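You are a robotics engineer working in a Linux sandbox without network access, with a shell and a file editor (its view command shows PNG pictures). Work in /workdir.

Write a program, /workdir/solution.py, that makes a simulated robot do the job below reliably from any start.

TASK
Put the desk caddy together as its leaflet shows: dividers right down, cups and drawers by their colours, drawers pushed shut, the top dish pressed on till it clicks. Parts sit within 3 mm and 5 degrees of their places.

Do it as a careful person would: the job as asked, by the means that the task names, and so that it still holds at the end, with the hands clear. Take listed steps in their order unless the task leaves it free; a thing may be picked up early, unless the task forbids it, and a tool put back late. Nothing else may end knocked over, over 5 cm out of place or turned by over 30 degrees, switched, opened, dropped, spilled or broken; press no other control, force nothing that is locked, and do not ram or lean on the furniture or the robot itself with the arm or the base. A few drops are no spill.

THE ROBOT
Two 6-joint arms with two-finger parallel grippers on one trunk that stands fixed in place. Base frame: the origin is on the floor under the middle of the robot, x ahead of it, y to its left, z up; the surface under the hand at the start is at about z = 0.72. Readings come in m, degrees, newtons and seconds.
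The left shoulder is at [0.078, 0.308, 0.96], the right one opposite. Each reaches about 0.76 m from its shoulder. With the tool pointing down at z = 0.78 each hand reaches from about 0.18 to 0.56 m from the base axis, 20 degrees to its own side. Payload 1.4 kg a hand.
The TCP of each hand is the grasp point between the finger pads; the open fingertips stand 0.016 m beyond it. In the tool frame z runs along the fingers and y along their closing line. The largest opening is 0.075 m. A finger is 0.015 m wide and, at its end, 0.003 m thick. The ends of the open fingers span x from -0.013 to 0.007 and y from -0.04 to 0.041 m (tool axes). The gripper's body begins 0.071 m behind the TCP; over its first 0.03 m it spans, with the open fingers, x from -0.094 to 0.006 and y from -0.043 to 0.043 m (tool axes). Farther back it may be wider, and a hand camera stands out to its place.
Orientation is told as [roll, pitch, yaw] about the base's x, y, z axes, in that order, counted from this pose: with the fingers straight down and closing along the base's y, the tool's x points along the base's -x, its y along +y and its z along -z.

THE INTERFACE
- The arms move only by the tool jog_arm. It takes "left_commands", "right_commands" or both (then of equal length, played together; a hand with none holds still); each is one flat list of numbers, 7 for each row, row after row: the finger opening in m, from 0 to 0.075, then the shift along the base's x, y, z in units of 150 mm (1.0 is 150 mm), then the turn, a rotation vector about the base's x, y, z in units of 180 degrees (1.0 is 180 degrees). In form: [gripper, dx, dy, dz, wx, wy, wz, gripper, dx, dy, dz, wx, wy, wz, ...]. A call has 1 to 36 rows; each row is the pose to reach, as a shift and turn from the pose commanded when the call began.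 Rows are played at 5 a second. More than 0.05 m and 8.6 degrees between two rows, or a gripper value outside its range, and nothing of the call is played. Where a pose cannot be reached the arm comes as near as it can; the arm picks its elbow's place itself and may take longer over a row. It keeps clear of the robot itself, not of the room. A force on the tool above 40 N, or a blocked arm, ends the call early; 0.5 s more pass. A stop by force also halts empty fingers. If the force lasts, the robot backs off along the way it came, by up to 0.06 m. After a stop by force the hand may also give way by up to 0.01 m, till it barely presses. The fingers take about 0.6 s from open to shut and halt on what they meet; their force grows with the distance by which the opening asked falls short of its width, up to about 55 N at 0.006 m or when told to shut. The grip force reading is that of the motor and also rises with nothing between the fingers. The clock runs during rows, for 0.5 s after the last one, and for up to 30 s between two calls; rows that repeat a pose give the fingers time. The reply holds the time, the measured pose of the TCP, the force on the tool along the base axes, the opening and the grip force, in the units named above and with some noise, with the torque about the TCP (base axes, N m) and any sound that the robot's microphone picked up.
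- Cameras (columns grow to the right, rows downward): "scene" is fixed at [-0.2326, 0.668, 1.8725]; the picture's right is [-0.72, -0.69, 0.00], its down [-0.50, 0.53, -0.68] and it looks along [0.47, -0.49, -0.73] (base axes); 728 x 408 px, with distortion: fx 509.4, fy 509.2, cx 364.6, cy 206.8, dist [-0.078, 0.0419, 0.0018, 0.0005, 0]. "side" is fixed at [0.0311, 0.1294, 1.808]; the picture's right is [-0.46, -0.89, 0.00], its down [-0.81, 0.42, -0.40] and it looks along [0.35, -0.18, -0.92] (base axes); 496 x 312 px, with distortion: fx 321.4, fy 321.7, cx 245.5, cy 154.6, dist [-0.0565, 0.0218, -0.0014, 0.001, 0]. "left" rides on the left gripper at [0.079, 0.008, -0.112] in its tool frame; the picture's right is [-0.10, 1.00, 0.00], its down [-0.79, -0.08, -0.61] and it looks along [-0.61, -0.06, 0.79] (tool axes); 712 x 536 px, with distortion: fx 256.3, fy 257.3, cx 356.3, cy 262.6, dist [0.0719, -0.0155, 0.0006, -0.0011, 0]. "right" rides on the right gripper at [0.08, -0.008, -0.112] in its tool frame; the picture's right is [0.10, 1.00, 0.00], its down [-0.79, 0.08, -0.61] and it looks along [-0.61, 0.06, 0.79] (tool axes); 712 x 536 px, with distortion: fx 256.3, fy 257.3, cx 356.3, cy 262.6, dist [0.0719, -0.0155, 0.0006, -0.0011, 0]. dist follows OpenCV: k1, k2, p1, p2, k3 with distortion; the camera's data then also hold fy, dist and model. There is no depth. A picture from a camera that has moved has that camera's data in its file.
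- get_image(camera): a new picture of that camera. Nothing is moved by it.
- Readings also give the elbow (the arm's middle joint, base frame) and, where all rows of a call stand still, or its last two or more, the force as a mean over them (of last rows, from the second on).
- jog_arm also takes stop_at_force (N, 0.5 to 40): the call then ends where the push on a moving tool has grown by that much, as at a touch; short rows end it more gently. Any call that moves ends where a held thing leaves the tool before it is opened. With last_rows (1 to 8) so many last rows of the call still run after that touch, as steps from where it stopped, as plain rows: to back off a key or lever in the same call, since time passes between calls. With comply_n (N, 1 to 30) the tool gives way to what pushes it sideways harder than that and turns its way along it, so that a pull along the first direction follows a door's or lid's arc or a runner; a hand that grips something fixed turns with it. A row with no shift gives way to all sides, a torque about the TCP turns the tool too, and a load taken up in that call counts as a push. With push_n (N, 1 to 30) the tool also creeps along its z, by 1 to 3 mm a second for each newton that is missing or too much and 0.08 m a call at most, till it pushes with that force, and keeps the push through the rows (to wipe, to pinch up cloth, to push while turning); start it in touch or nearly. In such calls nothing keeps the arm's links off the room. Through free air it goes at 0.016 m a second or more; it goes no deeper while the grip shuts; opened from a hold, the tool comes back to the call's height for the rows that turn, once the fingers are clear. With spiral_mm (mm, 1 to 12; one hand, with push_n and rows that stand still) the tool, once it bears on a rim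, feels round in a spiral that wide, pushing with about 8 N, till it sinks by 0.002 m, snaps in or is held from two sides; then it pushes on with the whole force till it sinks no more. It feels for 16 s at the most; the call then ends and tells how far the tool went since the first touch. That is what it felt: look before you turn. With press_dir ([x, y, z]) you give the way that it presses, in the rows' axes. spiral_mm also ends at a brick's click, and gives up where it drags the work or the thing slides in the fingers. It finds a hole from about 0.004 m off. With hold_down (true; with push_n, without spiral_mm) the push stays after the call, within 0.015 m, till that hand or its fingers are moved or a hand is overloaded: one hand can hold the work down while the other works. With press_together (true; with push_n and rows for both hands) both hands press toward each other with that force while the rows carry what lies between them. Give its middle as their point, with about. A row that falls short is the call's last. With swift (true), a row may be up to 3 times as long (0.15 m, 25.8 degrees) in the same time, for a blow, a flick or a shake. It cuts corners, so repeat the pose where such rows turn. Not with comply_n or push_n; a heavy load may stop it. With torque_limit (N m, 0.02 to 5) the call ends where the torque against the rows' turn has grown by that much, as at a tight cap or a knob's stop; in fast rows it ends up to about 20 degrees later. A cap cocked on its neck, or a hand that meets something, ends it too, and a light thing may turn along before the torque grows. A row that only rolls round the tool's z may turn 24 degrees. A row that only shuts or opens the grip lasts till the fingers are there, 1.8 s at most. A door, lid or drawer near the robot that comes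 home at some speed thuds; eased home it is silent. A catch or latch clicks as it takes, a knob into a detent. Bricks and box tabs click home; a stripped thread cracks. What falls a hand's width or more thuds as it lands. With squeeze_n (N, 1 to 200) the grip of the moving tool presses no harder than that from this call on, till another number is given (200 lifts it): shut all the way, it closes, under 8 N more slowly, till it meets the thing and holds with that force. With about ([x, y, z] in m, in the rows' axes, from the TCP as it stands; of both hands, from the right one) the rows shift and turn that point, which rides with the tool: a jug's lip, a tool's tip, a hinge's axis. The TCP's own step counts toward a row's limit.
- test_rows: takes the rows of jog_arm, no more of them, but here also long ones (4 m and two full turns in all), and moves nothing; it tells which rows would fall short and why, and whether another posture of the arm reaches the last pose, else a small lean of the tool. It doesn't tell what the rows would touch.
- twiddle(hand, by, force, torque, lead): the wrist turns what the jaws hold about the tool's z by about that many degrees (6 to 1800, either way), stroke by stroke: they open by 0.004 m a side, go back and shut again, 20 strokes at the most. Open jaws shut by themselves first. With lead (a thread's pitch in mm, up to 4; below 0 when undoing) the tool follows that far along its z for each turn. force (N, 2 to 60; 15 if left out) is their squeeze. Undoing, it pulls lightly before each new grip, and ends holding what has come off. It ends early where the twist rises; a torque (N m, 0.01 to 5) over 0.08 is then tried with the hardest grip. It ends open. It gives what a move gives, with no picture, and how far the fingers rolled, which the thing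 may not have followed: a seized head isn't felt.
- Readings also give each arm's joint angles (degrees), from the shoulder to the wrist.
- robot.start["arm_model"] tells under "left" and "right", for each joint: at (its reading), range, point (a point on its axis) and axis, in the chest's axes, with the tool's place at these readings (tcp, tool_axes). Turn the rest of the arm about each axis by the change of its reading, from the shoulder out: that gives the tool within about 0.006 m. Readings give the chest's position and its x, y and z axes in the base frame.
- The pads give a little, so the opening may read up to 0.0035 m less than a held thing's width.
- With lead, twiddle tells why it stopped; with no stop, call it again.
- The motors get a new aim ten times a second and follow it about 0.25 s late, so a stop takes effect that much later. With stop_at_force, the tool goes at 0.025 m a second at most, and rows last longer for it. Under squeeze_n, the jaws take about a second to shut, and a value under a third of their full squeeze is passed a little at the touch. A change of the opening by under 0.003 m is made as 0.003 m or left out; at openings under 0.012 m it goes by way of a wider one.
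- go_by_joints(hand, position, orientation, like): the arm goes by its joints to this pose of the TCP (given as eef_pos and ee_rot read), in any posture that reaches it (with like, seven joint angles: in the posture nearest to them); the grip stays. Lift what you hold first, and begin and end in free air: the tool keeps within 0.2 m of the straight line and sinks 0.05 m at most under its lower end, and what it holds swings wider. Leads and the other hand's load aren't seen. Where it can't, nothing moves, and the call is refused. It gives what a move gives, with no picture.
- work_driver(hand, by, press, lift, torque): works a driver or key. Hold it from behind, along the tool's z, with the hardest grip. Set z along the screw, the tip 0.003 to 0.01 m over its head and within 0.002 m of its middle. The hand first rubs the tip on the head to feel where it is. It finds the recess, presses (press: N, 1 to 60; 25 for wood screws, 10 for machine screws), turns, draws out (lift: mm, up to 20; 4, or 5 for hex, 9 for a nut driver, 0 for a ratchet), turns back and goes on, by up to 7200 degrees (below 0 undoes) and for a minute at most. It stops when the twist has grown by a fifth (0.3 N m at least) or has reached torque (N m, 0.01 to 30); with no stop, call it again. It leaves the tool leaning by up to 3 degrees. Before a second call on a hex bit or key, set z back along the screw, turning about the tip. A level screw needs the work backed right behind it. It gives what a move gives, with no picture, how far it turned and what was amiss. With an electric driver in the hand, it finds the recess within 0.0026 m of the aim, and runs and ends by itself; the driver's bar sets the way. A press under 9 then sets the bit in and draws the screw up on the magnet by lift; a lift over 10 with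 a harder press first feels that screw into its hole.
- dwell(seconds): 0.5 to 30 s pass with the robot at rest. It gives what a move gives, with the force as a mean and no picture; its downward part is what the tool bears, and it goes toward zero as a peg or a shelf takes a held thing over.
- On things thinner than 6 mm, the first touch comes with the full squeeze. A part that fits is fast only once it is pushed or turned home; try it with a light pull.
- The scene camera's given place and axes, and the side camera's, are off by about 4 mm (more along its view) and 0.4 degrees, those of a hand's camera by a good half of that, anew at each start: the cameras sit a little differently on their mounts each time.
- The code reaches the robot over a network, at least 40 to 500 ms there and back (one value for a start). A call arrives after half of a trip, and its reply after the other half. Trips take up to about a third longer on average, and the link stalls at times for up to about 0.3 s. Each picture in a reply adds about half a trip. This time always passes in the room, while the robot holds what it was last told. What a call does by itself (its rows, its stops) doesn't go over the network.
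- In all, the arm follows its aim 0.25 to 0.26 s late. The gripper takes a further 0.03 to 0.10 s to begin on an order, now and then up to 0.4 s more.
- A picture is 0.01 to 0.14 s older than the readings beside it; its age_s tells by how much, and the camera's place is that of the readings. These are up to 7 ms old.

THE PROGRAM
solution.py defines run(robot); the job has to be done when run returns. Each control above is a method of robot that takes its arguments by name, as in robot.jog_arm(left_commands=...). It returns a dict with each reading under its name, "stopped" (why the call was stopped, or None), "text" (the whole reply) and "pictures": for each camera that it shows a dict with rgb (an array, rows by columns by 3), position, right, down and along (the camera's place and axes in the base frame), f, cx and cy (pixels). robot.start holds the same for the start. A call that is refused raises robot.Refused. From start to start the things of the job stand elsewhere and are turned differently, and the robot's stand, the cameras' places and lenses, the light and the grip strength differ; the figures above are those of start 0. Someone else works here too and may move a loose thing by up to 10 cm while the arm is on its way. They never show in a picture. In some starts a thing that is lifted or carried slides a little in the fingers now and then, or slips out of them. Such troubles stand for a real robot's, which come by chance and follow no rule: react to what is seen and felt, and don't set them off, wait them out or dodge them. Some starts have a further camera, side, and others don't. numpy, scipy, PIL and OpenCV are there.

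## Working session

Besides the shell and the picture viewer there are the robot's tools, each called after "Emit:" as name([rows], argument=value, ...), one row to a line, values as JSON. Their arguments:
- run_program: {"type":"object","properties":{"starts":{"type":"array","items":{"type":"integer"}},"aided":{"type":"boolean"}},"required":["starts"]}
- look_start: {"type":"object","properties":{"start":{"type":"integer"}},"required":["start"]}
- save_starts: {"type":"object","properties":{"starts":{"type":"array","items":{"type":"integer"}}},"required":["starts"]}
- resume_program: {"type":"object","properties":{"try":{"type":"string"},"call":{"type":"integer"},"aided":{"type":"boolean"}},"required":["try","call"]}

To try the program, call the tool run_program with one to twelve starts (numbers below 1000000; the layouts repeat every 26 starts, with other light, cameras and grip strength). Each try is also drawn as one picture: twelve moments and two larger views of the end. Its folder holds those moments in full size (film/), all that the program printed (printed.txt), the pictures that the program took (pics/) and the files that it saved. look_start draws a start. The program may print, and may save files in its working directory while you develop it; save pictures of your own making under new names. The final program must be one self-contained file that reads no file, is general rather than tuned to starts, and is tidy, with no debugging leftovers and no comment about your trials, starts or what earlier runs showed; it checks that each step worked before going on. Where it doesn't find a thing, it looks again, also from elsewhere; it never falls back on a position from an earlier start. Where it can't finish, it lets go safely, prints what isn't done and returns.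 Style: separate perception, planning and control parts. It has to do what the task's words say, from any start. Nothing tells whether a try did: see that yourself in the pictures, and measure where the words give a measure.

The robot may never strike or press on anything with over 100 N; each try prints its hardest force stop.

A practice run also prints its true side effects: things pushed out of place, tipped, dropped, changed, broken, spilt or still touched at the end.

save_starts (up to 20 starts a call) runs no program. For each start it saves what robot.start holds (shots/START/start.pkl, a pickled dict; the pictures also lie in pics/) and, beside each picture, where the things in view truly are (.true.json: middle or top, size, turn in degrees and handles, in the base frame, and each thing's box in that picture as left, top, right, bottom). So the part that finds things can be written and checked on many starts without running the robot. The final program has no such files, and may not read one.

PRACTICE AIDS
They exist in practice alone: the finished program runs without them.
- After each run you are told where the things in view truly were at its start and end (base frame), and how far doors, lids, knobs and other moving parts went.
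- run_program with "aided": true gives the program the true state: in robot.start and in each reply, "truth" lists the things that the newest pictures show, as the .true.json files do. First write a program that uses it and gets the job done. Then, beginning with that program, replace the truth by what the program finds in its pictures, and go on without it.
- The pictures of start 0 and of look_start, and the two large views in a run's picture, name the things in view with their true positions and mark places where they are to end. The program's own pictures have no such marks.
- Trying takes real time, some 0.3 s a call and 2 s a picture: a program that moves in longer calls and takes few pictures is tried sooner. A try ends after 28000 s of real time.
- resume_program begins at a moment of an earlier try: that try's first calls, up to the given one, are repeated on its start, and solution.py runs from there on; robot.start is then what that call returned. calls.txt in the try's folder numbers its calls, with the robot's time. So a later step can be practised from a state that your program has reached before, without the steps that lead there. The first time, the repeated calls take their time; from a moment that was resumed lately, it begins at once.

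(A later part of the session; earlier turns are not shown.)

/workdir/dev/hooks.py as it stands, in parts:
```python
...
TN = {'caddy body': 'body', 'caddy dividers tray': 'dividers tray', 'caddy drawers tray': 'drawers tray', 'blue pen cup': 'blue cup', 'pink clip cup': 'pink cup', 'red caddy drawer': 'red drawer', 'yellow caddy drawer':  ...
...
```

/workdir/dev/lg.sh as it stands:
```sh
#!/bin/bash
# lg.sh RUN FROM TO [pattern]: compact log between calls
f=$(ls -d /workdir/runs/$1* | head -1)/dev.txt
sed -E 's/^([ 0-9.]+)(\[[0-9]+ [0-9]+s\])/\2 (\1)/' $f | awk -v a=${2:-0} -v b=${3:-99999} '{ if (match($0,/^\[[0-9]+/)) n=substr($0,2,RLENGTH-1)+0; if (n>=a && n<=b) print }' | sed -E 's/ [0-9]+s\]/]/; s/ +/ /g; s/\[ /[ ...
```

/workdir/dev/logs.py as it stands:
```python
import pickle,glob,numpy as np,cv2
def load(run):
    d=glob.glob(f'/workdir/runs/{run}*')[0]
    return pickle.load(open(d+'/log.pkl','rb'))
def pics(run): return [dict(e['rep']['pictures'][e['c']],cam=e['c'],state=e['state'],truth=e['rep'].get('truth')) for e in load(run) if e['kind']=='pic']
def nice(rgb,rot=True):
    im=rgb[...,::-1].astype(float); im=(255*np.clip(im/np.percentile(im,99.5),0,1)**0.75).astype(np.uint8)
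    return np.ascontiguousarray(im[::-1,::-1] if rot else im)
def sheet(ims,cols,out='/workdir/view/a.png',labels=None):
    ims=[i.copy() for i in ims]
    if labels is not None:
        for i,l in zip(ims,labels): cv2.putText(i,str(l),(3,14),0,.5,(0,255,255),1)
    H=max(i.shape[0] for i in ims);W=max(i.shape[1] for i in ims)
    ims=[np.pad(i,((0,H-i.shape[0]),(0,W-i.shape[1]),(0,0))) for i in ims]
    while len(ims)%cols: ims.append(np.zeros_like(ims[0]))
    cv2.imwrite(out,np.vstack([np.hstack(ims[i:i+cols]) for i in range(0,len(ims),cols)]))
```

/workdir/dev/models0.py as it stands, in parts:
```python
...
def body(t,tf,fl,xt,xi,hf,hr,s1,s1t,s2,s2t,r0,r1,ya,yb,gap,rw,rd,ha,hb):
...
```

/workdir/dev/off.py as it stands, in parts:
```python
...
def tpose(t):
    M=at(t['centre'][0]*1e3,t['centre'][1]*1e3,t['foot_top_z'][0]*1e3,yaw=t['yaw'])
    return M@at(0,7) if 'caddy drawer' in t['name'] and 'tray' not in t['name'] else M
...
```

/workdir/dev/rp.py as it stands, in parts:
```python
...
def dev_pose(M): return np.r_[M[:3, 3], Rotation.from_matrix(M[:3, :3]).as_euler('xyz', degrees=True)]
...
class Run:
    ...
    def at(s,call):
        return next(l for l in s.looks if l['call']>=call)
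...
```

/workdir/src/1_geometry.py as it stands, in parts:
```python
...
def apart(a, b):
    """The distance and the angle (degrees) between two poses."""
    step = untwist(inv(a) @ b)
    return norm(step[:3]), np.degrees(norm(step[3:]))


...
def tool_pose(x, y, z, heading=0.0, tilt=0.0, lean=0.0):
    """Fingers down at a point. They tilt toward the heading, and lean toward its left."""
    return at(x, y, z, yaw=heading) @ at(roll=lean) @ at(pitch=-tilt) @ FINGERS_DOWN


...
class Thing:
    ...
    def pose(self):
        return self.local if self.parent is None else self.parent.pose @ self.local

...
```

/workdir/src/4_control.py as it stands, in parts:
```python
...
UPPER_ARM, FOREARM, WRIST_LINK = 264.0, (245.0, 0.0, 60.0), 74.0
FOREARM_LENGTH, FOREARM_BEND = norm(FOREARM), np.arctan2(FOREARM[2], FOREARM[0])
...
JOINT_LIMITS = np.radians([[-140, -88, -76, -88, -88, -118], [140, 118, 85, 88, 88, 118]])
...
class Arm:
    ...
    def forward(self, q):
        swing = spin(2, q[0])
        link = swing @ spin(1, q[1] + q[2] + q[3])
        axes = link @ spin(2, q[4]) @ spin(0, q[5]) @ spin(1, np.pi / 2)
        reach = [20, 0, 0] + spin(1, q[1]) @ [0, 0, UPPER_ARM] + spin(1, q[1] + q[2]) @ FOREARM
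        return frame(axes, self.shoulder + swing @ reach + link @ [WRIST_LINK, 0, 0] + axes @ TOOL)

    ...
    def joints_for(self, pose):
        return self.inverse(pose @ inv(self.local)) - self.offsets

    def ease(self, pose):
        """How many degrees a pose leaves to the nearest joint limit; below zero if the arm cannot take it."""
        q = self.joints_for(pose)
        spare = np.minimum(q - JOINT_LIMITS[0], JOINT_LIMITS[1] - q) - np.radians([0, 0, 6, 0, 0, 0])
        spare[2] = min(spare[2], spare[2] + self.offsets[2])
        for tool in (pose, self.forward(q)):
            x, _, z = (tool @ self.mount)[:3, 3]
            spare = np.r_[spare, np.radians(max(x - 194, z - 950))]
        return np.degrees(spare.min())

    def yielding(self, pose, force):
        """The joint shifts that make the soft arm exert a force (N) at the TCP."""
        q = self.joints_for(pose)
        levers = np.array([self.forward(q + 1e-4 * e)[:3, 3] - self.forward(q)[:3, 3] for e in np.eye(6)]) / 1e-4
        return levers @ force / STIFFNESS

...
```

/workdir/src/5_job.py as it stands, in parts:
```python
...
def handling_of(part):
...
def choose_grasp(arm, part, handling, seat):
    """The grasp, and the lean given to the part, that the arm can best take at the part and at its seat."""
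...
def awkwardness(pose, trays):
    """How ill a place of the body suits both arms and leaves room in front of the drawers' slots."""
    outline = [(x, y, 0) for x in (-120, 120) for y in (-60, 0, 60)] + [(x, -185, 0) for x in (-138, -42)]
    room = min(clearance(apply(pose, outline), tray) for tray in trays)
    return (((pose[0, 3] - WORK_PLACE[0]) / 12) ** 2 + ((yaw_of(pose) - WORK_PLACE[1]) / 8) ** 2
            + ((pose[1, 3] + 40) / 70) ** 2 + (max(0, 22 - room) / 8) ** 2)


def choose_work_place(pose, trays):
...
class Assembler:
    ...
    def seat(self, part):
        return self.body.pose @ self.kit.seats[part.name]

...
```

```bash
cd /workdir; ls runs/022_start4 runs/022_start4/film start0/pics; cat runs/022_start4/printed.txt | head -20; W=190 dev/lg.sh 022_start4 330 700
```

```text
runs/022_start4:
calls.txt
dev.txt
film
film.png
looks.pkl
moves.pkl
pics
printed.txt
solution.py

runs/022_start4/film:
00_0s.png
01_41s.png
02_91s.png
03_136s.png
04_199s.png
05_277s.png
06_430s.png
07_596s.png
08_737s.png
09_861s.png
10_1065s.png
11_1186s.png

start0/pics:
000_left.json
000_left.png
000_right.json
000_right.png
000_scene.json
000_scene.png
000_side.json
000_side.png
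Not done: nothing
[331] look drawers=0.52/430 yellow =0.62/151
[334] look drawers=0.48/375 yellow =0.52/162
[335] gripped 52.5 [-0.7 -0.1 -0.4 0 0 -0]
[339] look body=0.66/513 yellow =0.47/211 moved [-0.5 0.9 -1.3 -0.2 -0.8 -0.8] body [2.4 -0.5 -0.1] | [-7.4 -145.4 10.9 -1.3 -0.2 -0.3] true [-7.3 -143.2 10] yaw 0 tilt 1
[342] look body=0.64/526 yellow =0.47/212 body [-0.7 1.4 -0.2] | [1.2 -128.2 0.1 -0.6 0.8 0] true [2.3 -124.5 -3] yaw 0 tilt 1
[348] ( 1.5 2.3 3.1 0.8) look body=0.64/526 yellow =0.49/210 body [-0.3 1.3 -0.5] | [-0.7 -121.6 -3.6 -1.8 0.4 0.4] true [-1.3 -115.4 -7] yaw 0 tilt 1
[348] way [0 -110 0.5] [-0.7 -11.6 -4.1 -1.8 0.4 0.4]
[351] look body=0.64/527 yellow =0.48/210 | [-0.6 -122 -3.5 -2 0.6 0.6] true [-1.3 -115.4 -7] yaw 0 tilt 1
[358] ( 6.3 2.3 2.6 3.9 0.5) look body=0.65/525 yellow =0.50/211 | [-2.3 -119.8 -5.2 -1.6 0.9 -0.1] true [-2.2 -115.9 -8] yaw 0 tilt 1
[358] way [0 -110 0.5] [-2.3 -9.8 -5.7 -1.6 0.9 -0.1]
[361] look body=0.64/525 yellow =0.49/212 | [-4 -123.5 -6.3 -2 0.9 0.1] true [-4.2 -117.9 -10] yaw 0 tilt 1
[368] ( 9.5 3.4 2.4 1.7 0.4) look body=0.64/525 yellow =0.48/211 body [-0.3 1.5 -0.6] | [-1.1 -122.3 -3.9 -1.5 0.8 0.5] true [0 -117.5 -8] yaw 0 tilt 1
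[368] way [0 -110 0.5] [-1.1 -12.3 -4.4 -1.5 0.8 0.5]
[371] look body=0.63/527 yellow =0.48/211 | [-1 -121.8 -4.1 -1.6 0.8 0.6] true [-1 -117.5 -8] yaw 0 tilt 1
[378] ( 5.8 3.7 2.4 2.0 0.5) look body=0.63/524 yellow =0.49/211 body [-0.2 1.3 -0.5] | [-1.2 -122.7 -5.3 -1.6 0.6 0.4] true [-2 -116.5 -9] yaw 0 tilt 1
[378] way [0 -110 0.5] [-1.2 -12.7 -5.8 -1.6 0.6 0.4]
[381] look body=0.63/524 yellow =0.48/213 | [-1.2 -122.8 -5.4 -1.7 0.7 0.5] true [-2 -116.5 -9] yaw -1 tilt 1
[386] ( 6.6 3.2 0.6) look body=0.64/512 yellow =0.50/210 body [-0.3 1.8 -0.8] | [0 -122.6 -6.5 -1.4 0.7 0.7] true [-0.9 -116.1 -11] yaw 0
[386] way [0 -110 0.5] [0 -12.6 -7 -1.4 0.7 0.7]
[389] look body=0.65/512 yellow =0.49/210 | [-0.2 -122.6 -6.6 -1.4 0.7 0.7] true [-0.9 -116.1 -11] yaw 0 tilt 1
[397] ( 8.6 3.7 3.2 1.0 1.4 2.5) look body=0.65/507 yellow =0.51/211 body [-0.3 1.5 -0.7] | [1.3 -122.6 -4.9 -1.7 0.6 0.4] true [1.3 -116.7 -9] yaw 0 tilt 1
[397] way [0 -110 0.5] [1.3 -12.6 -5.4 -1.7 0.6 0.4]
[400] look body=0.65/505 yellow =0.50/212 | [0.9 -122.9 -4.9 -1.9 0.8 0.4] true [1.3 -116.7 -9] yaw 0 tilt 1
[406] ( 6.1 3.4 4.0 0.7) look body=0.65/508 yellow =0.51/213 body [-0.7 1.3 -0.7] | [-0.6 -122.3 -6.1 -1.7 0.5 0.6] true [-0.6 -117.4 -10] yaw 0 tilt 1
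[406] way [0 -110 0.5] [-0.6 -12.3 -6.6 -1.7 0.5 0.6]
[409] look body=0.65/508 yellow =0.51/212 | [-0.5 -122.3 -6.4 -1.9 0.6 0.6] true [-0.6 -117.4 -10] yaw 0 tilt 1
[417] ( 7.6 3.2 1.8 1.2 1.2 0.9) look body=0.65/504 yellow =0.50/213 body [-0.2 1.4 -0.6] | [-1.2 -122.5 -6 -2 0.6 0.2] true [-2.7 -115.5 -10] yaw -1 tilt 1
[417] way [0 -110 0.5] [-1.2 -12.5 -6.5 -2 0.6 0.2]
[420] look body=0.66/503 yellow =0.50/214 | [-1 -122.8 -6.1 -2.1 0.8 0.3] true [-2.7 -115.5 -10] yaw -1 tilt 1
[426] ( 7.3 4.1 3.2 1.0) look body=0.65/501 yellow =0.50/213 body [-0.3 1 -0.5] | [-1.8 -122.4 -6.4 -1.7 0.4 -0] true [-2.5 -117.3 -11] yaw -1 tilt 1
[426] way [0 -110 0.5] [-1.8 -12.4 -6.9 -1.7 0.4 -0]
[429] look body=0.65/502 yellow =0.50/213 | [-1.9 -121.8 -6.5 -1.8 0.4 -0.1] true [-2.5 -117.3 -11] yaw -1 tilt 1
[437] ( 8.5 4.3 3.2 1.8 1.3 1.4) look body=0.65/500 yellow =0.50/214 | [-2.3 -121.8 -5.4 -1.4 0.7 0.3] true [-3.5 -117.3 -9] yaw -1
[437] way [0 -110 0.5] [-2.3 -11.8 -5.9 -1.4 0.7 0.3]
[440] look body=0.66/502 yellow =0.49/214 | [-2.9 -121.1 -6.8 -1.4 0.9 0] true [-3.5 -117.3 -10] yaw -1 tilt 1
[447] ( 9.4 3.1 2.8 1.9 0.8) look body=0.65/506 yellow =0.50/213 body [-0.1 1.2 -0.4] | [-2.1 -122.1 -3.5 -1.7 0.2 0.3] true [-3.6 -116.3 -7] yaw -1 tilt 1
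[447] way [0 -110 0.5] [-2.1 -12.1 -4 -1.7 0.2 0.3]
[450] look body=0.65/504 yellow =0.50/214 | [-2.5 -123 -3.9 -1.9 0.4 0.4] true [-4.6 -116.4 -7] yaw -1 tilt 1
[456] ( 7.9 4.9 5.1 0.9) look body=0.68/527 yellow =0.45/184 | [-0.5 -108.1 0.2 0.6 -1 -0.3] true [-2.4 -104.2 -1] yaw -1 tilt 1
[456] way [0 -110 0.5] [-0.5 1.9 -0.3 0.6 -1 -0.3]
[459] look body=0.68/532 yellow =0.45/174 | [0.1 -99.5 0.7 0.1 0 -0.6] true [-0.9 -97.1 0] yaw -1 tilt 1
[459] way [0 -98 0.5] [0.1 -1.5 0.2 0.1 0 -0.6]
[462] look body=0.68/548 yellow =0.45/162 | [-0.1 -88.2 0.3 -0.2 -0.2 -0.1] true [-0.7 -86.1 0] yaw 0
[462] way [0 -86 0.5] [-0.1 -2.2 -0.2 -0.2 -0.2 -0.1]
[465] look body=0.69/558 yellow =0.45/151 | [-0.1 -77 0.3 -0.2 0.2 -0] true [-1.4 -76.1 0] yaw 0 tilt 1
[465] way [0 -74 0.5] [-0.1 -3 -0.2 -0.2 0.2 -0]
[468] look body=0.70/550 yellow =0.45/142 | [-0.2 -66 0.7 0.3 0.6 0.3] true [-1.2 -64 0] yaw 0 tilt 1
[468] way [0 -63 0.5] [-0.2 -3 0.2 0.3 0.6 0.3]
[468] bottom [-0.2 -66 0.7 0.3 0.6 0.3]
[473] look body=0.69/699 yellow =0.60/173 moved [-0.7 -1.3 -0.9 0.9 -1 -0.3] | [0.1 -66.9 0.2 1.2 -0.5 -0.1] true [-1.2 -64 0] yaw 0 tilt 2
[478] pushed [5.4 0.9 1.1 0 1.4 0.5]
[482] look body=0.69/720 yellow =0.57/51 moved [0.1 -1.3 -0.1 -1 0 0] | [0.1 -1.3 -0.1 -1 0 0] true [0.2 1.2 0] yaw 0
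[482] SEATED? yellow drawer 1.3 1.0 true [0.2 1.2 0] yaw 0
[482] body [534.5 -27.4 720 0 0 -94.8] 7.0 [509 -32.4 720 0 0 -90] 0.0
[486] look body=0.70/511
[488] look body=0.68/543
[490] look body=0.66/591
[492] look body=0.65/633
[499] look body=0.69/525
[499] body [517.2 -27.2 720 0 0 -89.2] 0.6 [509 -32.2 720 0 0 -90] 0.0
[501] grasp green drawer lean 0 tilt 30.0 ease 62.1
[504] look drawers=0.65/187 green d=0.69/128 moved [-0.2 -0.4 -0.3 0.8 -0.1 -0.1]
[506] look drawers=0.66/170 green d=0.67/124
[508] look drawers=0.64/158 green d=0.61/122 moved [0 -0.7 -0.8 -1 -0.3 -0.1]
[510] look drawers=0.60/122 green d=0.53/124
[511] gripped 52.3 [-1.6 -1.1 -0.1 0 0 0]
[515] look body=0.68/477 green d=0.46/189 moved [-1.1 -0.2 -4.4 -3.6 -0.7 0.3] body [-0.6 2.6 0.5] | [-7.7 -149.8 -5.5 -4.5 -0.8 0.6] true [-7.5 -148.2 -5] yaw 1 tilt 4
[518] look body=0.67/522 green d=0.45/193 body [-0.3 1.1 0.1] | [-1 -127.8 0 -0.4 0.3 -0.3] true [1.3 -125.5 -1] yaw 0 tilt 1
[524] ( 1.5 3.4 2.0 0.2) look body=0.69/539 green d=0.46/196 body [-0.5 1.1 -0.6] | [1.2 -121.4 -3.8 -1.9 0.8 0.5] true [1.7 -115.5 -5] yaw 0 tilt 1
[524] way [0 -110 0.5] [1.2 -11.4 -4.3 -1.9 0.8 0.5]
[527] look body=0.68/539 green d=0.45/197 | [1.5 -121 -4 -1.9 0.8 0.6] true [1.7 -115.5 -5] yaw 0 tilt 1
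[534] ( 6.7 2.7 2.9 1.5 0.8) look body=0.69/539 green d=0.45/196 body [-0.5 0.9 -0.5] | [-0.4 -121 -5.3 -1.7 0.7 0.2] true [-0.2 -116.9 -7] yaw 0 tilt 1
[534] way [0 -110 0.5] [-0.4 -11 -5.8 -1.7 0.7 0.2]
[537] look body=0.69/539 green d=0.45/197 | [-0.3 -121 -5.4 -1.8 0.7 0.2] true [-0.2 -116.9 -7] yaw 0 tilt 1
[545] ( 8.4 3.9 1.9 1.8 1.7 1.3) look body=0.69/535 green d=0.47/196 body [-0.4 1 -0.4] | [0.2 -120.8 -4.1 -1.3 0.1 0.1] true [-1.2 -115.9 -5] yaw -1 tilt 1
[545] way [0 -110 0.5] [0.2 -10.8 -4.6 -1.3 0.1 0.1]
[548] look body=0.69/534 green d=0.47/198 | [-0.2 -121.6 -4.6 -1.4 0.4 0.1] true [-1.2 -116.9 -6] yaw -1 tilt 1
[556] ( 7.6 2.6 3.5 4.0 2.4 2.2) look body=0.69/578 green d=0.47/175 | [-1.2 -109.2 0.3 0.1 -0.3 -0.5] true [-2 -106.9 -1] yaw -1 tilt 1
[556] way [0 -110 0.5] [-1.2 0.8 -0.2 0.1 -0.3 -0.5]
[559] look body=0.68/603 green d=0.46/161 | [0 -99.7 0.6 -0.1 0.5 0.1] true [0.1 -97.9 0] yaw 0 tilt 1
[559] way [0 -98 0.5] [0 -1.7 0.1 -0.1 0.5 0.1]
[562] look body=0.69/647 green d=0.44/152 | [-0.2 -88.1 0.1 -0.5 -0.1 -0.1] true [-0.6 -85.9 0] yaw 0 tilt 1
[562] way [0 -86 0.5] [-0.2 -2.1 -0.4 -0.5 -0.1 -0.1]
[565] look body=0.69/659 green d=0.47/142 | [0 -76.2 -0.1 0.3 -0.2 0] true [-1.5 -74.9 0] yaw 0 tilt 1
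[565] way [0 -74 0.5] [0 -2.2 -0.6 0.3 -0.2 0]
[568] look body=0.70/682 green d=0.44/139 | [0.3 -65.4 -0.5 -0.6 -0.4 0.1] true [-1.3 -63.9 0] yaw 0 tilt 1
[568] way [0 -63 0.5] [0.3 -2.4 -1 -0.6 -0.4 0.1]
[568] bottom [0.3 -65.4 -0.5 -0.6 -0.4 0.1]
[573] look body=0.71/679 green d=0.55/164 moved [-0.8 -0.7 -0.2 1.7 -0.2 0.1] | [0.4 -66.4 -0.2 1.2 -0.6 0.1] true [-1.3 -63.9 0] yaw 0 tilt 1
[577] pushed [6.6 1.3 1.4 0.1 1.3 0.7]
[581] look body=0.69/745 green d=0.71/52 moved [-0.1 -2.2 0.3 -0.8 0.1 0.2] | [-0.1 -2.2 0.3 -0.8 0.1 0.2] true [-0.1 1.1 0] yaw 0
[581] SEATED? green drawer 2.2 0.8 true [-0.1 1.1 0] yaw 0
[581] body [522 -24.7 720 0 0 -89.8] 1.4 [509 -29.7 720 0 0 -90] 0.0
[581] grasp top dish lean 0 tilt 16.0 ease 42.9
[584] look drawers=0.65/224 top dis=0.76/186
[586] look drawers=0.64/227 top dis=0.76/209
[588] look drawers=0.65/211 top dis=0.69/228
[590] look drawers=0.66/168 top dis=0.68/220
[592] gripped 52.7 [-0.4 0 -0.7 0 0 0]
[596] look body=0.69/811 top dis=0.52/177 moved [-1.3 -0.1 -0.3 -0.1 0 0.2] body [0 2.9 -0.4] | [1.8 -10.2 36.1 -0.6 0.1 0.5] true [1.8 -9.5 36] yaw 0 tilt 1
[599] look body=0.69/808 top dis=0.52/188 | [2.4 -3 14.1 -0.2 -0.3 -0.4] true [2 -1.5 13] yaw -1
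[603] ( 3.2 1.5 1.3 0.5) way [0 0 2] [0.9 -1 0.1 -0.3 -0.2 0.1]
[604] way [0 0 -1] [0.6 -1.3 2.8 -0.1 -0.2 -0.1]
[605] bottom [0.9 -3 -0.1 -0.3 -0.2 -0.1]
[612] press 12 [2.4 0.1 -0.8 0.1 0.4 0.1]
[613] REPLY None ['heard: snap'] [-0.9, -0.7, 19.0] 0.0 [515.2 66.5 830.3]
[613] press 20 [4.9 0.5 1.6 -0.2 1 0.3]
[614] press 28 [9.1 1 6 -0.4 1.7 0.4]
[615] press 34 [11.9 1.2 10.7 -0.6 2.3 0.4]
[619] look body=0.69/871 top dis=0.55/134 moved [-0.3 -0.7 -1.3 -0.2 0 0.1] body [2.1 -3.3 -0.1] | [-0.3 -0.7 0.7 -0.2 0 0.1] true [0 0.6 0] yaw 0
[619] SEATED? top dish 1.0 0.3 true [0 0.6 0] yaw 0
[621] END cpu 100.4
```

View /workdir/start0/pics/000_scene.png

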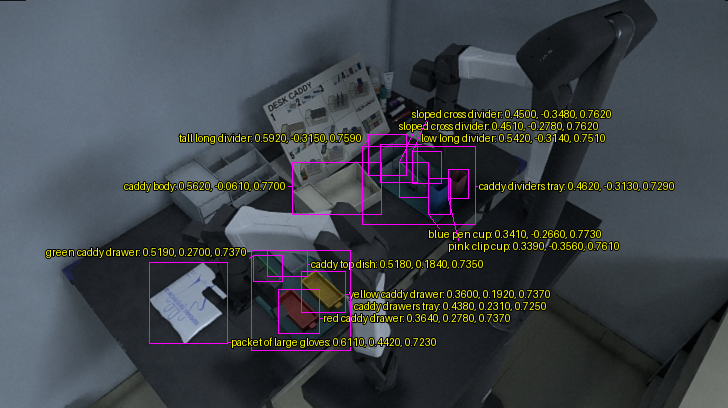

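```bash
cd /workdir; python3 - <<'E'
import re
p='src/4_control.py'; s=open(p).read()
old=s[s.index('    def ease(self, pose):'):s.index('    def yielding')]
new='''    def ease(self, pose):
        """How much a pose leaves to the nearest limit: degrees of a joint, or mm of reach or from the trunk."""
        q = self.joints_for(pose)
        spare = np.degrees(np.minimum(q - JOINT_LIMITS[0], JOINT_LIMITS[1] - q))
        if q[2] < 0:
            bend = q[2] + min(0, self.offsets[2]) + np.pi / 2 - FOREARM_BEND
            spare[2] = UPPER_ARM / 2 * (1 - np.cos(bend) if bend > 0 else bend) - 1
        cameras = [(tool @ self.mount)[:3, 3] for tool in (pose, self.forward(q))]
        return min(*spare, *(max(x - 194, z - 950) for x, _, z in cameras))

'''
open(p,'w').write(s.replace(old,new))
E
cat dev/off.py; ls shots | head -40; cat shots/0/pics/000_scene.true.json | head -c 900
```

```text
"""offline helpers"""
import sys,glob,pickle,time; sys.path.insert(0,'/workdir/dev')
import logs
for f in sorted(glob.glob('/workdir/src/[1-9]_*.py')): exec(compile(open(f).read(),f,'exec'))
np.set_printoptions(precision=2,suppress=True,linewidth=200)
TN={'caddy body':'body','caddy dividers tray':'dividers tray','caddy drawers tray':'drawers tray','blue pen cup':'blue cup','pink clip cup':'pink cup','red caddy drawer':'red drawer','yellow caddy drawer':'yellow drawer','green caddy drawer':'green drawer','caddy top dish':'top dish'}
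def tpose(t):
    M=at(t['centre'][0]*1e3,t['centre'][1]*1e3,t['foot_top_z'][0]*1e3,yaw=t['yaw'])
    return M@at(0,7) if 'caddy drawer' in t['name'] and 'tray' not in t['name'] else M
def truths(log):
    out={}
    for e in log:
        for t in e['rep'].get('truth') or []:
            if 'yaw' in t and 'foot_top_z' in t: out[TN.get(t['name'],t['name'])]=tpose(t)
    return out
def draw(view,rgb,things,s=2,crop=None):
    im=rgb[...,::-1].astype(float); im=(255*np.clip(im/np.percentile(im,99.5),0,1)**0.75).astype(np.uint8)
    im=cv2.resize(im,None,fx=s,fy=s,interpolation=cv2.INTER_CUBIC)
    for t in things:
        o=Outline(view,[t],4)
        if not len(o): continue
        pl,st=o.find_steps(np.zeros(len(o)),3,3); _,_,lk=attract(pl,st,np.zeros(len(o)),1.)
        for u,l,w in zip(np.round((o.pixels+.5)*s-.5).astype(int),lk,o.worth): im[u[1]:u[1]+1+(s>1),u[0]:u[0]+1+(s>1)]=(0,255,0) if l>.4 else (0,0,255) if w>.45 else (255,0,255)
    return np.ascontiguousarray(im[::-1,::-1])
class Own:
    def __init__(s,p):
        st=p['state']; h=p['cam']; s.base=at(*np.array(st[h+'_eef_pos'])*1e3,*st[h+'_ee_rot'])@FINGERS_DOWN; s.mount=inv(s.base)@camera_pose(p); s.local=np.eye(4)
        s.hands=[Thing('hand',Shape([finger_corners(k)],False),COLOURS['black'],s,at(y=k*37.5)) for k in(-1,1)]+[Thing('hand',Shape([box(-97,10,-68,68,-110,-58)],False),COLOURS['black'],s)]
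    pose=property(lambda s:s.base@s.local); camera=property(lambda s:s.pose@s.mount)
0
1
10
11
12
13
14
15
16
17
18
19
2
20
21
22
23
24
25
3
4
5
6
7
8
9
{"time_s": 0.0, "things": [{"name": "caddy body", "centre": [0.562, -0.061, 0.77], "size": [0.24, 0.12, 0.1], "yaw": -96.0, "tilt": 0, "foot_top_z": [0.72, 0.82], "box": [292, 162, 381, 214]}, {"name": "low long divider", "centre": [0.542, -0.314, 0.751], "size": [0.176, 0.003, 0.054], "yaw": -91.0, "tilt": 0, "foot_top_z": [0.724, 0.778], "box": [380, 144, 417, 182]}, {"name": "tall long divider", "centre": [0.592, -0.315, 0.759], "size": [0.176, 0.003, 0.07], "yaw": -91.0, "tilt": 0, "foot_top_z": [0.724, 0.794], "box": [368, 134, 406, 175]}, {"name": "sloped cross divider", "centre": [0.451, -0.278, 0.762], "size": [0.003, 0.113, 0.076], "yaw": -91.0, "tilt": 0, "foot_top_z": [0.724, 0.8], "box": [399, 162, 428, 197]}, {"name": "sloped cross divider", "centre": [0.45, -0.348, 0.762], "size": [0.003, 0.113, 0.076], "yaw": -91.0, "tilt": 0, "foot_top_z": [0.724, 0.8], "box": [412, 151, 
```

```bash
cd /workdir; cat > dev/t34.py <<'E'
exec(open('/workdir/dev/rp.py').read())
r=Run('022_start4'); k=r.kit
for a in r.arms.values(): a.offsets=np.zeros(6)
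def layout(n):
    out={}
    for f in glob.glob(f'/workdir/shots/{n}/pics/*.true.json'):
        for t in json.load(open(f))['things']:
            if 'yaw' in t and 'foot_top_z' in t: out[TN.get(t['name'],t['name'])]=tpose(t)
    return out
if __name__=='__main__':
  for n in range(26):
    L=layout(n)
    for t in (k.body,k.dividers_tray,k.drawers_tray): t.local=L[t.name]
    trays=[k.dividers_tray,k.drawers_tray]
    g=choose_work_place(k.body.pose,trays); home=k.body.pose
    if awkwardness(home,trays)<awkwardness(g,trays)+3: g=home
    k.body.local=g
    s=''
    for p in k.parts:
        h=handling_of(p); a=r.arms[h.side]; seat=g@k.seats[p.name]
        gr,lean=choose_grasp(a,p,h,seat)
        s+=f" | {np.degrees(np.arccos(-gr[2,2])):.0f}{'/%d'%lean if lean else ''} {a.ease(p.pose@at(roll=lean)@gr):.0f},{min(a.ease(seat@w@gr) for w in h.way):.0f}"
    print(n,dev_pose(home)[[0,1,5]].round(),dev_pose(g)[[0,1,5]].round(),'%.0f'%apart(home,g)[0],s)
E
OMP_NUM_THREADS=1 python3 dev/t34.py
```

```text
0 [562. -61. -96.] [512. -56. -90.] 50  | 18 26,32 | 25/4 16,22 | 18 63,33 | 18 63,40 | 14 -27,-21 | 14 -28,35 | 30 19,35 | 30 19,35 | 30 59,35 | 16 58,12
1 [514. -27. -94.] [514. -27. -94.] 0  | 18 12,32 | 25/12 12,17 | 18 67,19 | 18 63,36 | 30 33,26 | 14 55,30 | 30 24,48 | 30 29,49 | 30 64,51 | 16 53,20
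2 [502. -39. -95.] [509. -49. -90.] 12  | 18 15,33 | 18/6 10,11 | 18 65,33 | 18 66,40 | 24 16,17 | 14 44,34 | 30 32,32 | 30 41,32 | 30 73,32 | 16 27,18
3 [526. -26. -86.] [526. -26. -86.] 0  | 18 28,24 | 32/4 3,3 | 18 66,12 | 18 68,34 | 24 -27,-8 | 14 -26,29 | 30 22,34 | 30 27,34 | 30 62,34 | 16 55,20
4 [558. -29. -82.] [512. -34. -90.] 46  | 18 21,31 | 25/10 19,15 | 18 68,26 | 18 66,38 | 24 10,8 | 14 32,32 | 30 32,35 | 30 35,35 | 30 72,35 | 16 34,23
5 [513. -43. -96.] [509. -43. -90.] 4  | 18/2 17,32 | 25/12 15,21 | 18 65,32 | 18 64,39 | 24 16,15 | 14 31,34 | 30 27,32 | 30 33,32 | 30 68,32 | 16 49,21
6 [ 463.  -95. -124.] [506. -95. -90.] 43  | 18 16,35 | 18/10 17,21 | 18 67,39 | 18 65,44 | 19 0,18 | 14 11,39 | 30 33,29 | 30 45,29 | 30 73,29 | 21 42,14
7 [510.  21. -93.] [510.  21. -93.] 0  | 18/6 18,22 | 32/18 18,17 | 21 67,5 | 18 61,30 | 30 40,5 | 14 58,21 | 30 42,40 | 30 41,41 | 30 66,43 | 21 29,44
8 [535. -32. -92.] [509. -37. -90.] 26  | 18/2 13,32 | 18/10 7,7 | 18 66,30 | 18 62,39 | 24 41,12 | 14 58,33 | 30 34,32 | 30 41,32 | 30 71,32 | 16 21,24
9 [567. -35. -94.] [512. -35. -90.] 55  | 18 31,31 | 25/4 19,16 | 18 55,26 | 18 45,38 | 14 -41,-30 | 14 -53,32 | 30 39,35 | 30 47,35 | 30 68,35 | 21 21,38Traceback (most recent call last):
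  File "/workdir/dev/t34.py", line 13, in <module>
    for t in (k.body,k.dividers_tray,k.drawers_tray): t.local=L[t.name]
                                                              ~^^^^^^^^
KeyError: 'dividers tray'
```

```bash
cd /workdir; python3 - <<'E'
p='dev/t34.py'; s=open(p).read()
s=s.replace("out[TN.get(t['name'],t['name'])]=tpose(t)","out[TN.get(t['name'],t['name'])]=tpose(dict(t,yaw=(t['yaw']%180)-180))")
s=s.replace("    for t in (k.body","    if not all(t in L for t in ('body','dividers tray','drawers tray')): print(n,'missing'); continue\n    for t in (k.body")
open(p,'w').write(s)
E
OMP_NUM_THREADS=1 python3 dev/t34.py; grep -o '"name": "caddy dividers tray[^}]*' shots/0/pics/*.true.json shots/10/pics/*.true.json | cut -c1-250;  grep -o '"name": "[^"]*' shots/10/pics/000_scene.true.json
```

```text
0 [562. -61. -96.] [512. -56. -90.] 50  | 18 26,32 | 25/4 16,22 | 18 63,33 | 18 63,40 | 14 -27,-21 | 14 -28,35 | 30 19,35 | 30 19,35 | 30 59,35 | 16 58,12
1 [514. -27. -94.] [514. -27. -94.] 0  | 18 12,32 | 25/12 12,17 | 18 67,19 | 18 63,36 | 30 33,26 | 14 55,30 | 30 24,48 | 30 29,49 | 30 64,51 | 16 53,20
2 [502. -39. -95.] [509. -49. -90.] 12  | 18 15,33 | 18/6 10,11 | 18 65,33 | 18 66,40 | 24 16,17 | 14 44,34 | 30 32,32 | 30 41,32 | 30 73,32 | 16 27,18
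3 [526. -26. -86.] [526. -26. -86.] 0  | 18 28,24 | 32/4 3,3 | 18 66,12 | 18 68,34 | 24 -27,-8 | 14 -26,29 | 30 22,34 | 30 27,34 | 30 62,34 | 16 55,20
4 [558. -29. -82.] [512. -34. -90.] 46  | 18 21,31 | 25/10 19,15 | 18 68,26 | 18 66,38 | 24 10,8 | 14 32,32 | 30 32,35 | 30 35,35 | 30 72,35 | 16 34,23
5 [513. -43. -96.] [509. -43. -90.] 4  | 18/2 17,32 | 25/12 15,21 | 18 65,32 | 18 64,39 | 24 16,15 | 14 31,34 | 30 27,32 | 30 33,32 | 30 68,32 | 16 49,21
6 [ 463.  -95. -124.] [506. -95. -90.] 43  | 18 16,35 | 18/10 17,21 | 18 67,39 | 18 65,44 | 19 0,18 | 14 11,39 | 30 33,29 | 30 45,29 | 30 73,29 | 21 42,14
7 [510.  21. -93.] [510.  21. -93.] 0  | 18/6 18,22 | 32/18 18,17 | 21 67,5 | 18 61,30 | 30 40,5 | 14 58,21 | 30 42,40 | 30 41,41 | 30 66,43 | 21 29,44
8 [535. -32. -92.] [509. -37. -90.] 26  | 18/2 13,32 | 18/10 7,7 | 18 66,30 | 18 62,39 | 24 41,12 | 14 58,33 | 30 34,32 | 30 41,32 | 30 71,32 | 16 21,24
9 [567. -35. -94.] [512. -35. -90.] 55  | 18 31,31 | 25/4 19,16 | 18 55,26 | 18 45,38 | 14 -41,-30 | 14 -53,32 | 30 39,35 | 30 47,35 | 30 68,35 | 21 21,38
10 missing
11 [564. -42. -62.] [512. -42. -88.] 52  | 18 18,30 | 25/10 21,15 | 18 64,31 | 18 66,39 | 19 -19,-8 | 14 -32,33 | 30 13,28 | 30 12,28 | 30 57,28 | 16 58,21
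12 [565. -49. -91.] [512. -44. -90.] 53  | 18 19,32 | 25/10 17,18 | 18 66,31 | 18 66,39 | 24 -5,13 | 14 6,33 | 30 26,35 | 30 32,35 | 30 67,35 | 16 51,18
13 [547. -19. -88.] [509. -34. -88.] 41  | 18 13,31 | 18/6 7,3 | 18 66,29 | 18 65,38 | 30 27,33 | 14 53,33 | 30 18,25 | 30 19,25 | 30 60,25 | 16 55,28
14 [502. -23. -97.] [509. -28. -90.] 9  | 18 34,31 | 25/4 22,16 | 18 51,25 | 18 35,38 | 14 -42,-31 | 14 -63,32 | 30 31,32 | 30 35,32 | 30 73,32 | 16 36,28
15 [504. -49. -98.] [504. -49. -98.] 0  | 18 26,37 | 18/8 19,23 | 18 67,31 | 18 67,40 | 14 -12,-12 | 14 -20,34 | 30 36,49 | 30 39,50 | 30 70,52 | 16 18,13
16 [537. -17. -94.] [509. -27. -90.] 30  | 18 25,31 | 25/8 18,16 | 18 68,25 | 18 68,37 | 19 -11,-12 | 14 -5,32 | 30 35,32 | 30 38,32 | 30 70,32 | 16 23,29
17 [547. -31. -88.] [509. -31. -90.] 38  | 18 19,31 | 25/4 17,17 | 18 59,27 | 18 62,38 | 19 -12,-10 | 14 8,32 | 30 46,32 | 30 52,32 | 30 63,32 | 26 16,48
18 [547. -15. -98.] [509. -25. -90.] 39  | 18 16,31 | 25/10 20,15 | 18 63,24 | 18 66,37 | 19 -11,-12 | 14 -21,31 | 30 25,32 | 30 30,32 | 30 66,32 | 16 52,30
19 [504. -27. -91.] [509. -32. -88.] 7  | 18 27,30 | 25 13,14 | 18 58,28 | 18 58,38 | 14 -33,-30 | 14 -28,33 | 30 27,25 | 30 35,25 | 30 68,25 | 16 46,29
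20 [558. -34. -88.] [512. -44. -88.] 47  | 18 14,31 | 25/10 18,15 | 18 62,32 | 18 65,39 | 19 -13,-7 | 14 -28,33 | 30 27,28 | 30 34,28 | 30 67,28 | 16 49,20
21 [541. -32. -99.] [509. -37. -90.] 32  | 18 32,32 | 25/2 18,19 | 18 54,30 | 18 48,39 | 14 -42,-26 | 14 -50,33 | 30 30,32 | 30 35,32 | 30 72,32 | 16 40,24
22 [ 521.  -14. -108.] [509. -24. -92.] 16  | 18 19,32 | 25/6 16,18 | 18 63,22 | 18 66,37 | 24 -2,7 | 14 23,31 | 30 19,40 | 30 17,40 | 30 58,40 | 16 58,28
23 [ 557.  -21. -114.] [512. -26. -92.] 45  | 18/4 17,31 | 25/14 16,16 | 18 64,21 | 18 63,37 | 30 24,27 | 14 45,31 | 30 26,43 | 30 31,43 | 30 67,43 | 16 51,25
24 [567. -41. -82.] [512. -41. -90.] 55  | 18 25,31 | 25/8 16,18 | 18 67,29 | 18 67,38 | 19 -10,-8 | 14 -5,33 | 30 22,35 | 30 26,35 | 30 62,35 | 16 54,20
25 [ 493.  -36. -104.] [506. -36. -90.] 13  | 18 21,32 | 18/8 12,9 | 18 66,31 | 18 66,39 | 19 -15,-5 | 14 -18,33 | 30 22,29 | 30 27,29 | 30 62,29 | 16 55,27
shots/0/pics/000_left.true.json:"name": "caddy dividers tray", "centre": [0.462, -0.313, 0.729], "size": [0.2, 0.33, 0.018], "yaw": -91.0, "tilt": 0, "foot_top_z": [0.72, 0.738], "box": [-15, 290, -5, 332]
shots/0/pics/000_right.true.json:"name": "caddy dividers tray", "centre": [0.462, -0.313, 0.729], "size": [0.2, 0.33, 0.018], "yaw": -91.0, "tilt": 0, "foot_top_z": [0.72, 0.738], "box": [218, 115, 374, 306]
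shots/0/pics/000_scene.true.json:"name": "caddy dividers tray", "centre": [0.462, -0.313, 0.729], "size": [0.2, 0.33, 0.018], "yaw": -91.0, "tilt": 0, "foot_top_z": [0.72, 0.738], "box": [362, 146, 475, 224]
shots/0/pics/000_side.true.json:"name": "caddy dividers tray", "centre": [0.462, -0.313, 0.729], "size": [0.2, 0.33, 0.018], "yaw": -91.0, "tilt": 0, "foot_top_z": [0.72, 0.738], "box": [255, 88, 341, 172]
"name": "caddy body
"name": "low long divider
"name": "tall long divider
"name": "sloped cross divider
"name": "sloped cross divider
"name": "blue pen cup
"name": "pink clip cup
"name": "red caddy drawer
"name": "yellow caddy drawer
"name": "green caddy drawer
"name": "caddy top dish
"name": "caddy drawers tray
"name": "packet of large gloves
```

```bash
cd /workdir; W=200 dev/lg.sh 020_start3 0 999 'grasp|gripped|SETB|REPLY|SEATED'; cat > dev/t35.py <<'E'
exec(open('/workdir/dev/t34.py').read().split("if __name__")[0])
for n in (0,3,9,14):
    L=layout(n)
    for t in (k.body,k.dividers_tray,k.drawers_tray): t.local=L[t.name]
    a=r.arms['right']
    for p in k.parts[4:6]:
        print(n,p.name,dev_pose(p.pose)[[0,1,5]],dev_pose(L[p.name])[[0,1,5]])
        for tilt in(0,14,24):
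            g=p.pose@tool_pose(0,0,p.shape.high[2]-1,90,tilt); print('   ',tilt,a.ease(g).round(),np.degrees(a.joints_for(g)).round(),(g@a.mount)[:3,3].round())
E
python3 dev/t35.py
```

```text
[45] grasp low long divider lean 0 tilt 18.0 ease 31.2
[59] SETBACK the fingers met something near the low long divider
[71] grasp low long divider lean 0 tilt 18.0 ease 27.2
[86] gripped 2.0 [-1.3 -2 -3.8 0 0 -0]
[115] SEATED? low long divider 1.2 0.9 true [0.2 -0.1 0] yaw 1
[115] grasp tall long divider lean 4 tilt 32.0 ease 9.2
[126] gripped 2.0 [4.5 0.9 7.8 0 0 0]
[147] SEATED? tall long divider 0.8 0.3 true [-0.8 -0.3 0] yaw 0
[147] grasp left cross divider lean 0 tilt 18.0 ease 63.1
[157] gripped 2.0 [0.5 -1.2 1 0 0 0]
[180] SEATED? left cross divider 0.4 0.3 true [0 0.1 0] yaw 0
[180] grasp right cross divider lean 0 tilt 18.0 ease 59.8
[190] gripped 2.0 [0.5 -1.2 0.5 0 0 0]
[210] SEATED? right cross divider 0.4 0.8 true [-0.8 0 0] yaw 0
[210] grasp blue cup lean 0 tilt 30.0 ease 27.8
[221] gripped 54.0 [-0.7 -0.1 -0.7 0 0 -0]
[287] SEATED? blue cup 1.4 0.9 true [-0.1 -1 0] yaw 2
[287] grasp pink cup lean 0 tilt 14.0 ease 38.1
[298] gripped 53.5 [0.4 0.3 -0.3 0 0 0]
[318] SEATED? pink cup 1.1 1.1 true [-2.9 -1.7 0] yaw 0
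[320] grasp red drawer lean 0 tilt 30.0 ease 13.1
[325] SETBACK the red drawer is not where it was
[336] grasp red drawer lean 0 tilt 22.0 ease -3.7
[348] gripped 52.2 [-8.1 0.3 3.7 0 0 -0]
[350] REPLY stopped in row 8 (left hand): the held thing left the tool; the commanded pose is now the measured one ['stopped in row 8 (left hand): the held thing left the tool; the commanded pose is n
[350] SETBACK the left arm stopped: stopped in row 8 (left hand): the held thing left the tool; the commanded pose is now the measured one
[351] REPLY None ['heard: thud'] [-0.1, -0.2, -0.8] 68.5
[371] grasp red drawer lean 0 tilt 30.0 ease 13.8
[374] SETBACK the red drawer is not where it was
0 blue cup [ 340.8  -265.88  -91.  ] [ 341. -266.  -91.]
    0 -3.0 [ 6. 22. 26. 42.  0.  7.] [ 191. -463.  937.]
    14 -27.0 [ 7. 11. 41. 25. -2.  8.] [ 167. -463.  898.]
    24 -37.0 [ 8.  3. 51. 12. -4.  8.] [ 157. -463.  867.]
0 pink cup [ 339.23 -355.86  -91.  ] [ 339. -356.  -91.]
    0 -5.0 [-10.  26.  28.  37.  -0.  -9.] [ 189. -553.  913.]
    14 -28.0 [-11.  15.  43.  19.   2. -10.] [ 166. -553.  874.]
    24 -39.0 [-12.   8.  53.   5.   5. -10.] [ 155. -553.  843.]
3 blue cup [ 367.37 -228.49  -96.  ] [ 368. -229.  -96.]
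    0 7.0 [11. 28. 18. 45.  0. 17.] [ 201. -412.  937.]
    14 -17.0 [13. 17. 33. 27. -5. 18.] [ 177. -410.  898.]
    24 -27.0 [15. 10. 43. 14. -8. 19.] [ 167. -408.  867.]
3 pink cup [ 357.96 -318.    -96.  ] [ 358. -319.  -96.]
    0 -3.0 [-4. 28. 24. 38.  0.  2.] [ 191. -502.  913.]
    14 -26.0 [-3. 17. 39. 19. -1.  2.] [ 168. -499.  874.]
    24 -37.0 [-3. 11. 50.  5. -1.  3.] [ 157. -498.  843.]
9 blue cup [ 349.45 -262.46  -98.  ] [ 349. -263.  -98.]
    0 -13.0 [ 5. 24. 24. 42.  0. 13.] [ 177. -440.  937.]
    14 -41.0 [ 7. 12. 39. 25. -4. 15.] [ 153. -437.  898.]
    24 -51.0 [ 9.  5. 49. 13. -7. 16.] [ 143. -435.  867.]
9 pink cup [ 336.92 -351.58  -98.  ] [ 337. -352.  -98.]
    0 -30.0 [-10.  25.  29.  36.  -0.  -2.] [ 164. -529.  913.]
    14 -53.0 [-11.  14.  44.  18.   1.  -2.] [ 141. -526.  874.]
    24 -64.0 [-11.   8.  54.   4.   1.  -3.] [ 130. -524.  843.]
14 blue cup [ 362.25 -228.71 -103.  ] [ 362. -230. -103.]
    0 -13.0 [10. 26. 20. 44.  0. 23.] [ 175. -391.  937.]
    14 -42.0 [13. 16. 34. 28. -6. 25.] [ 152. -385.  898.]
    24 -53.0 [ 16.  10.  44.  15. -11.  27.] [ 141. -383.  867.]
14 pink cup [ 342.  -316.4 -103. ] [ 342. -317. -103.]
    0 -37.0 [-5. 25. 28. 36.  0.  8.] [ 154. -478.  913.]
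    14 -63.0 [-3. 14. 43. 19. -2.  9.] [ 131. -473.  874.]
    24 -73.0 [-2.  8. 54.  5. -4. 10.] [ 121. -471.  843.]
```

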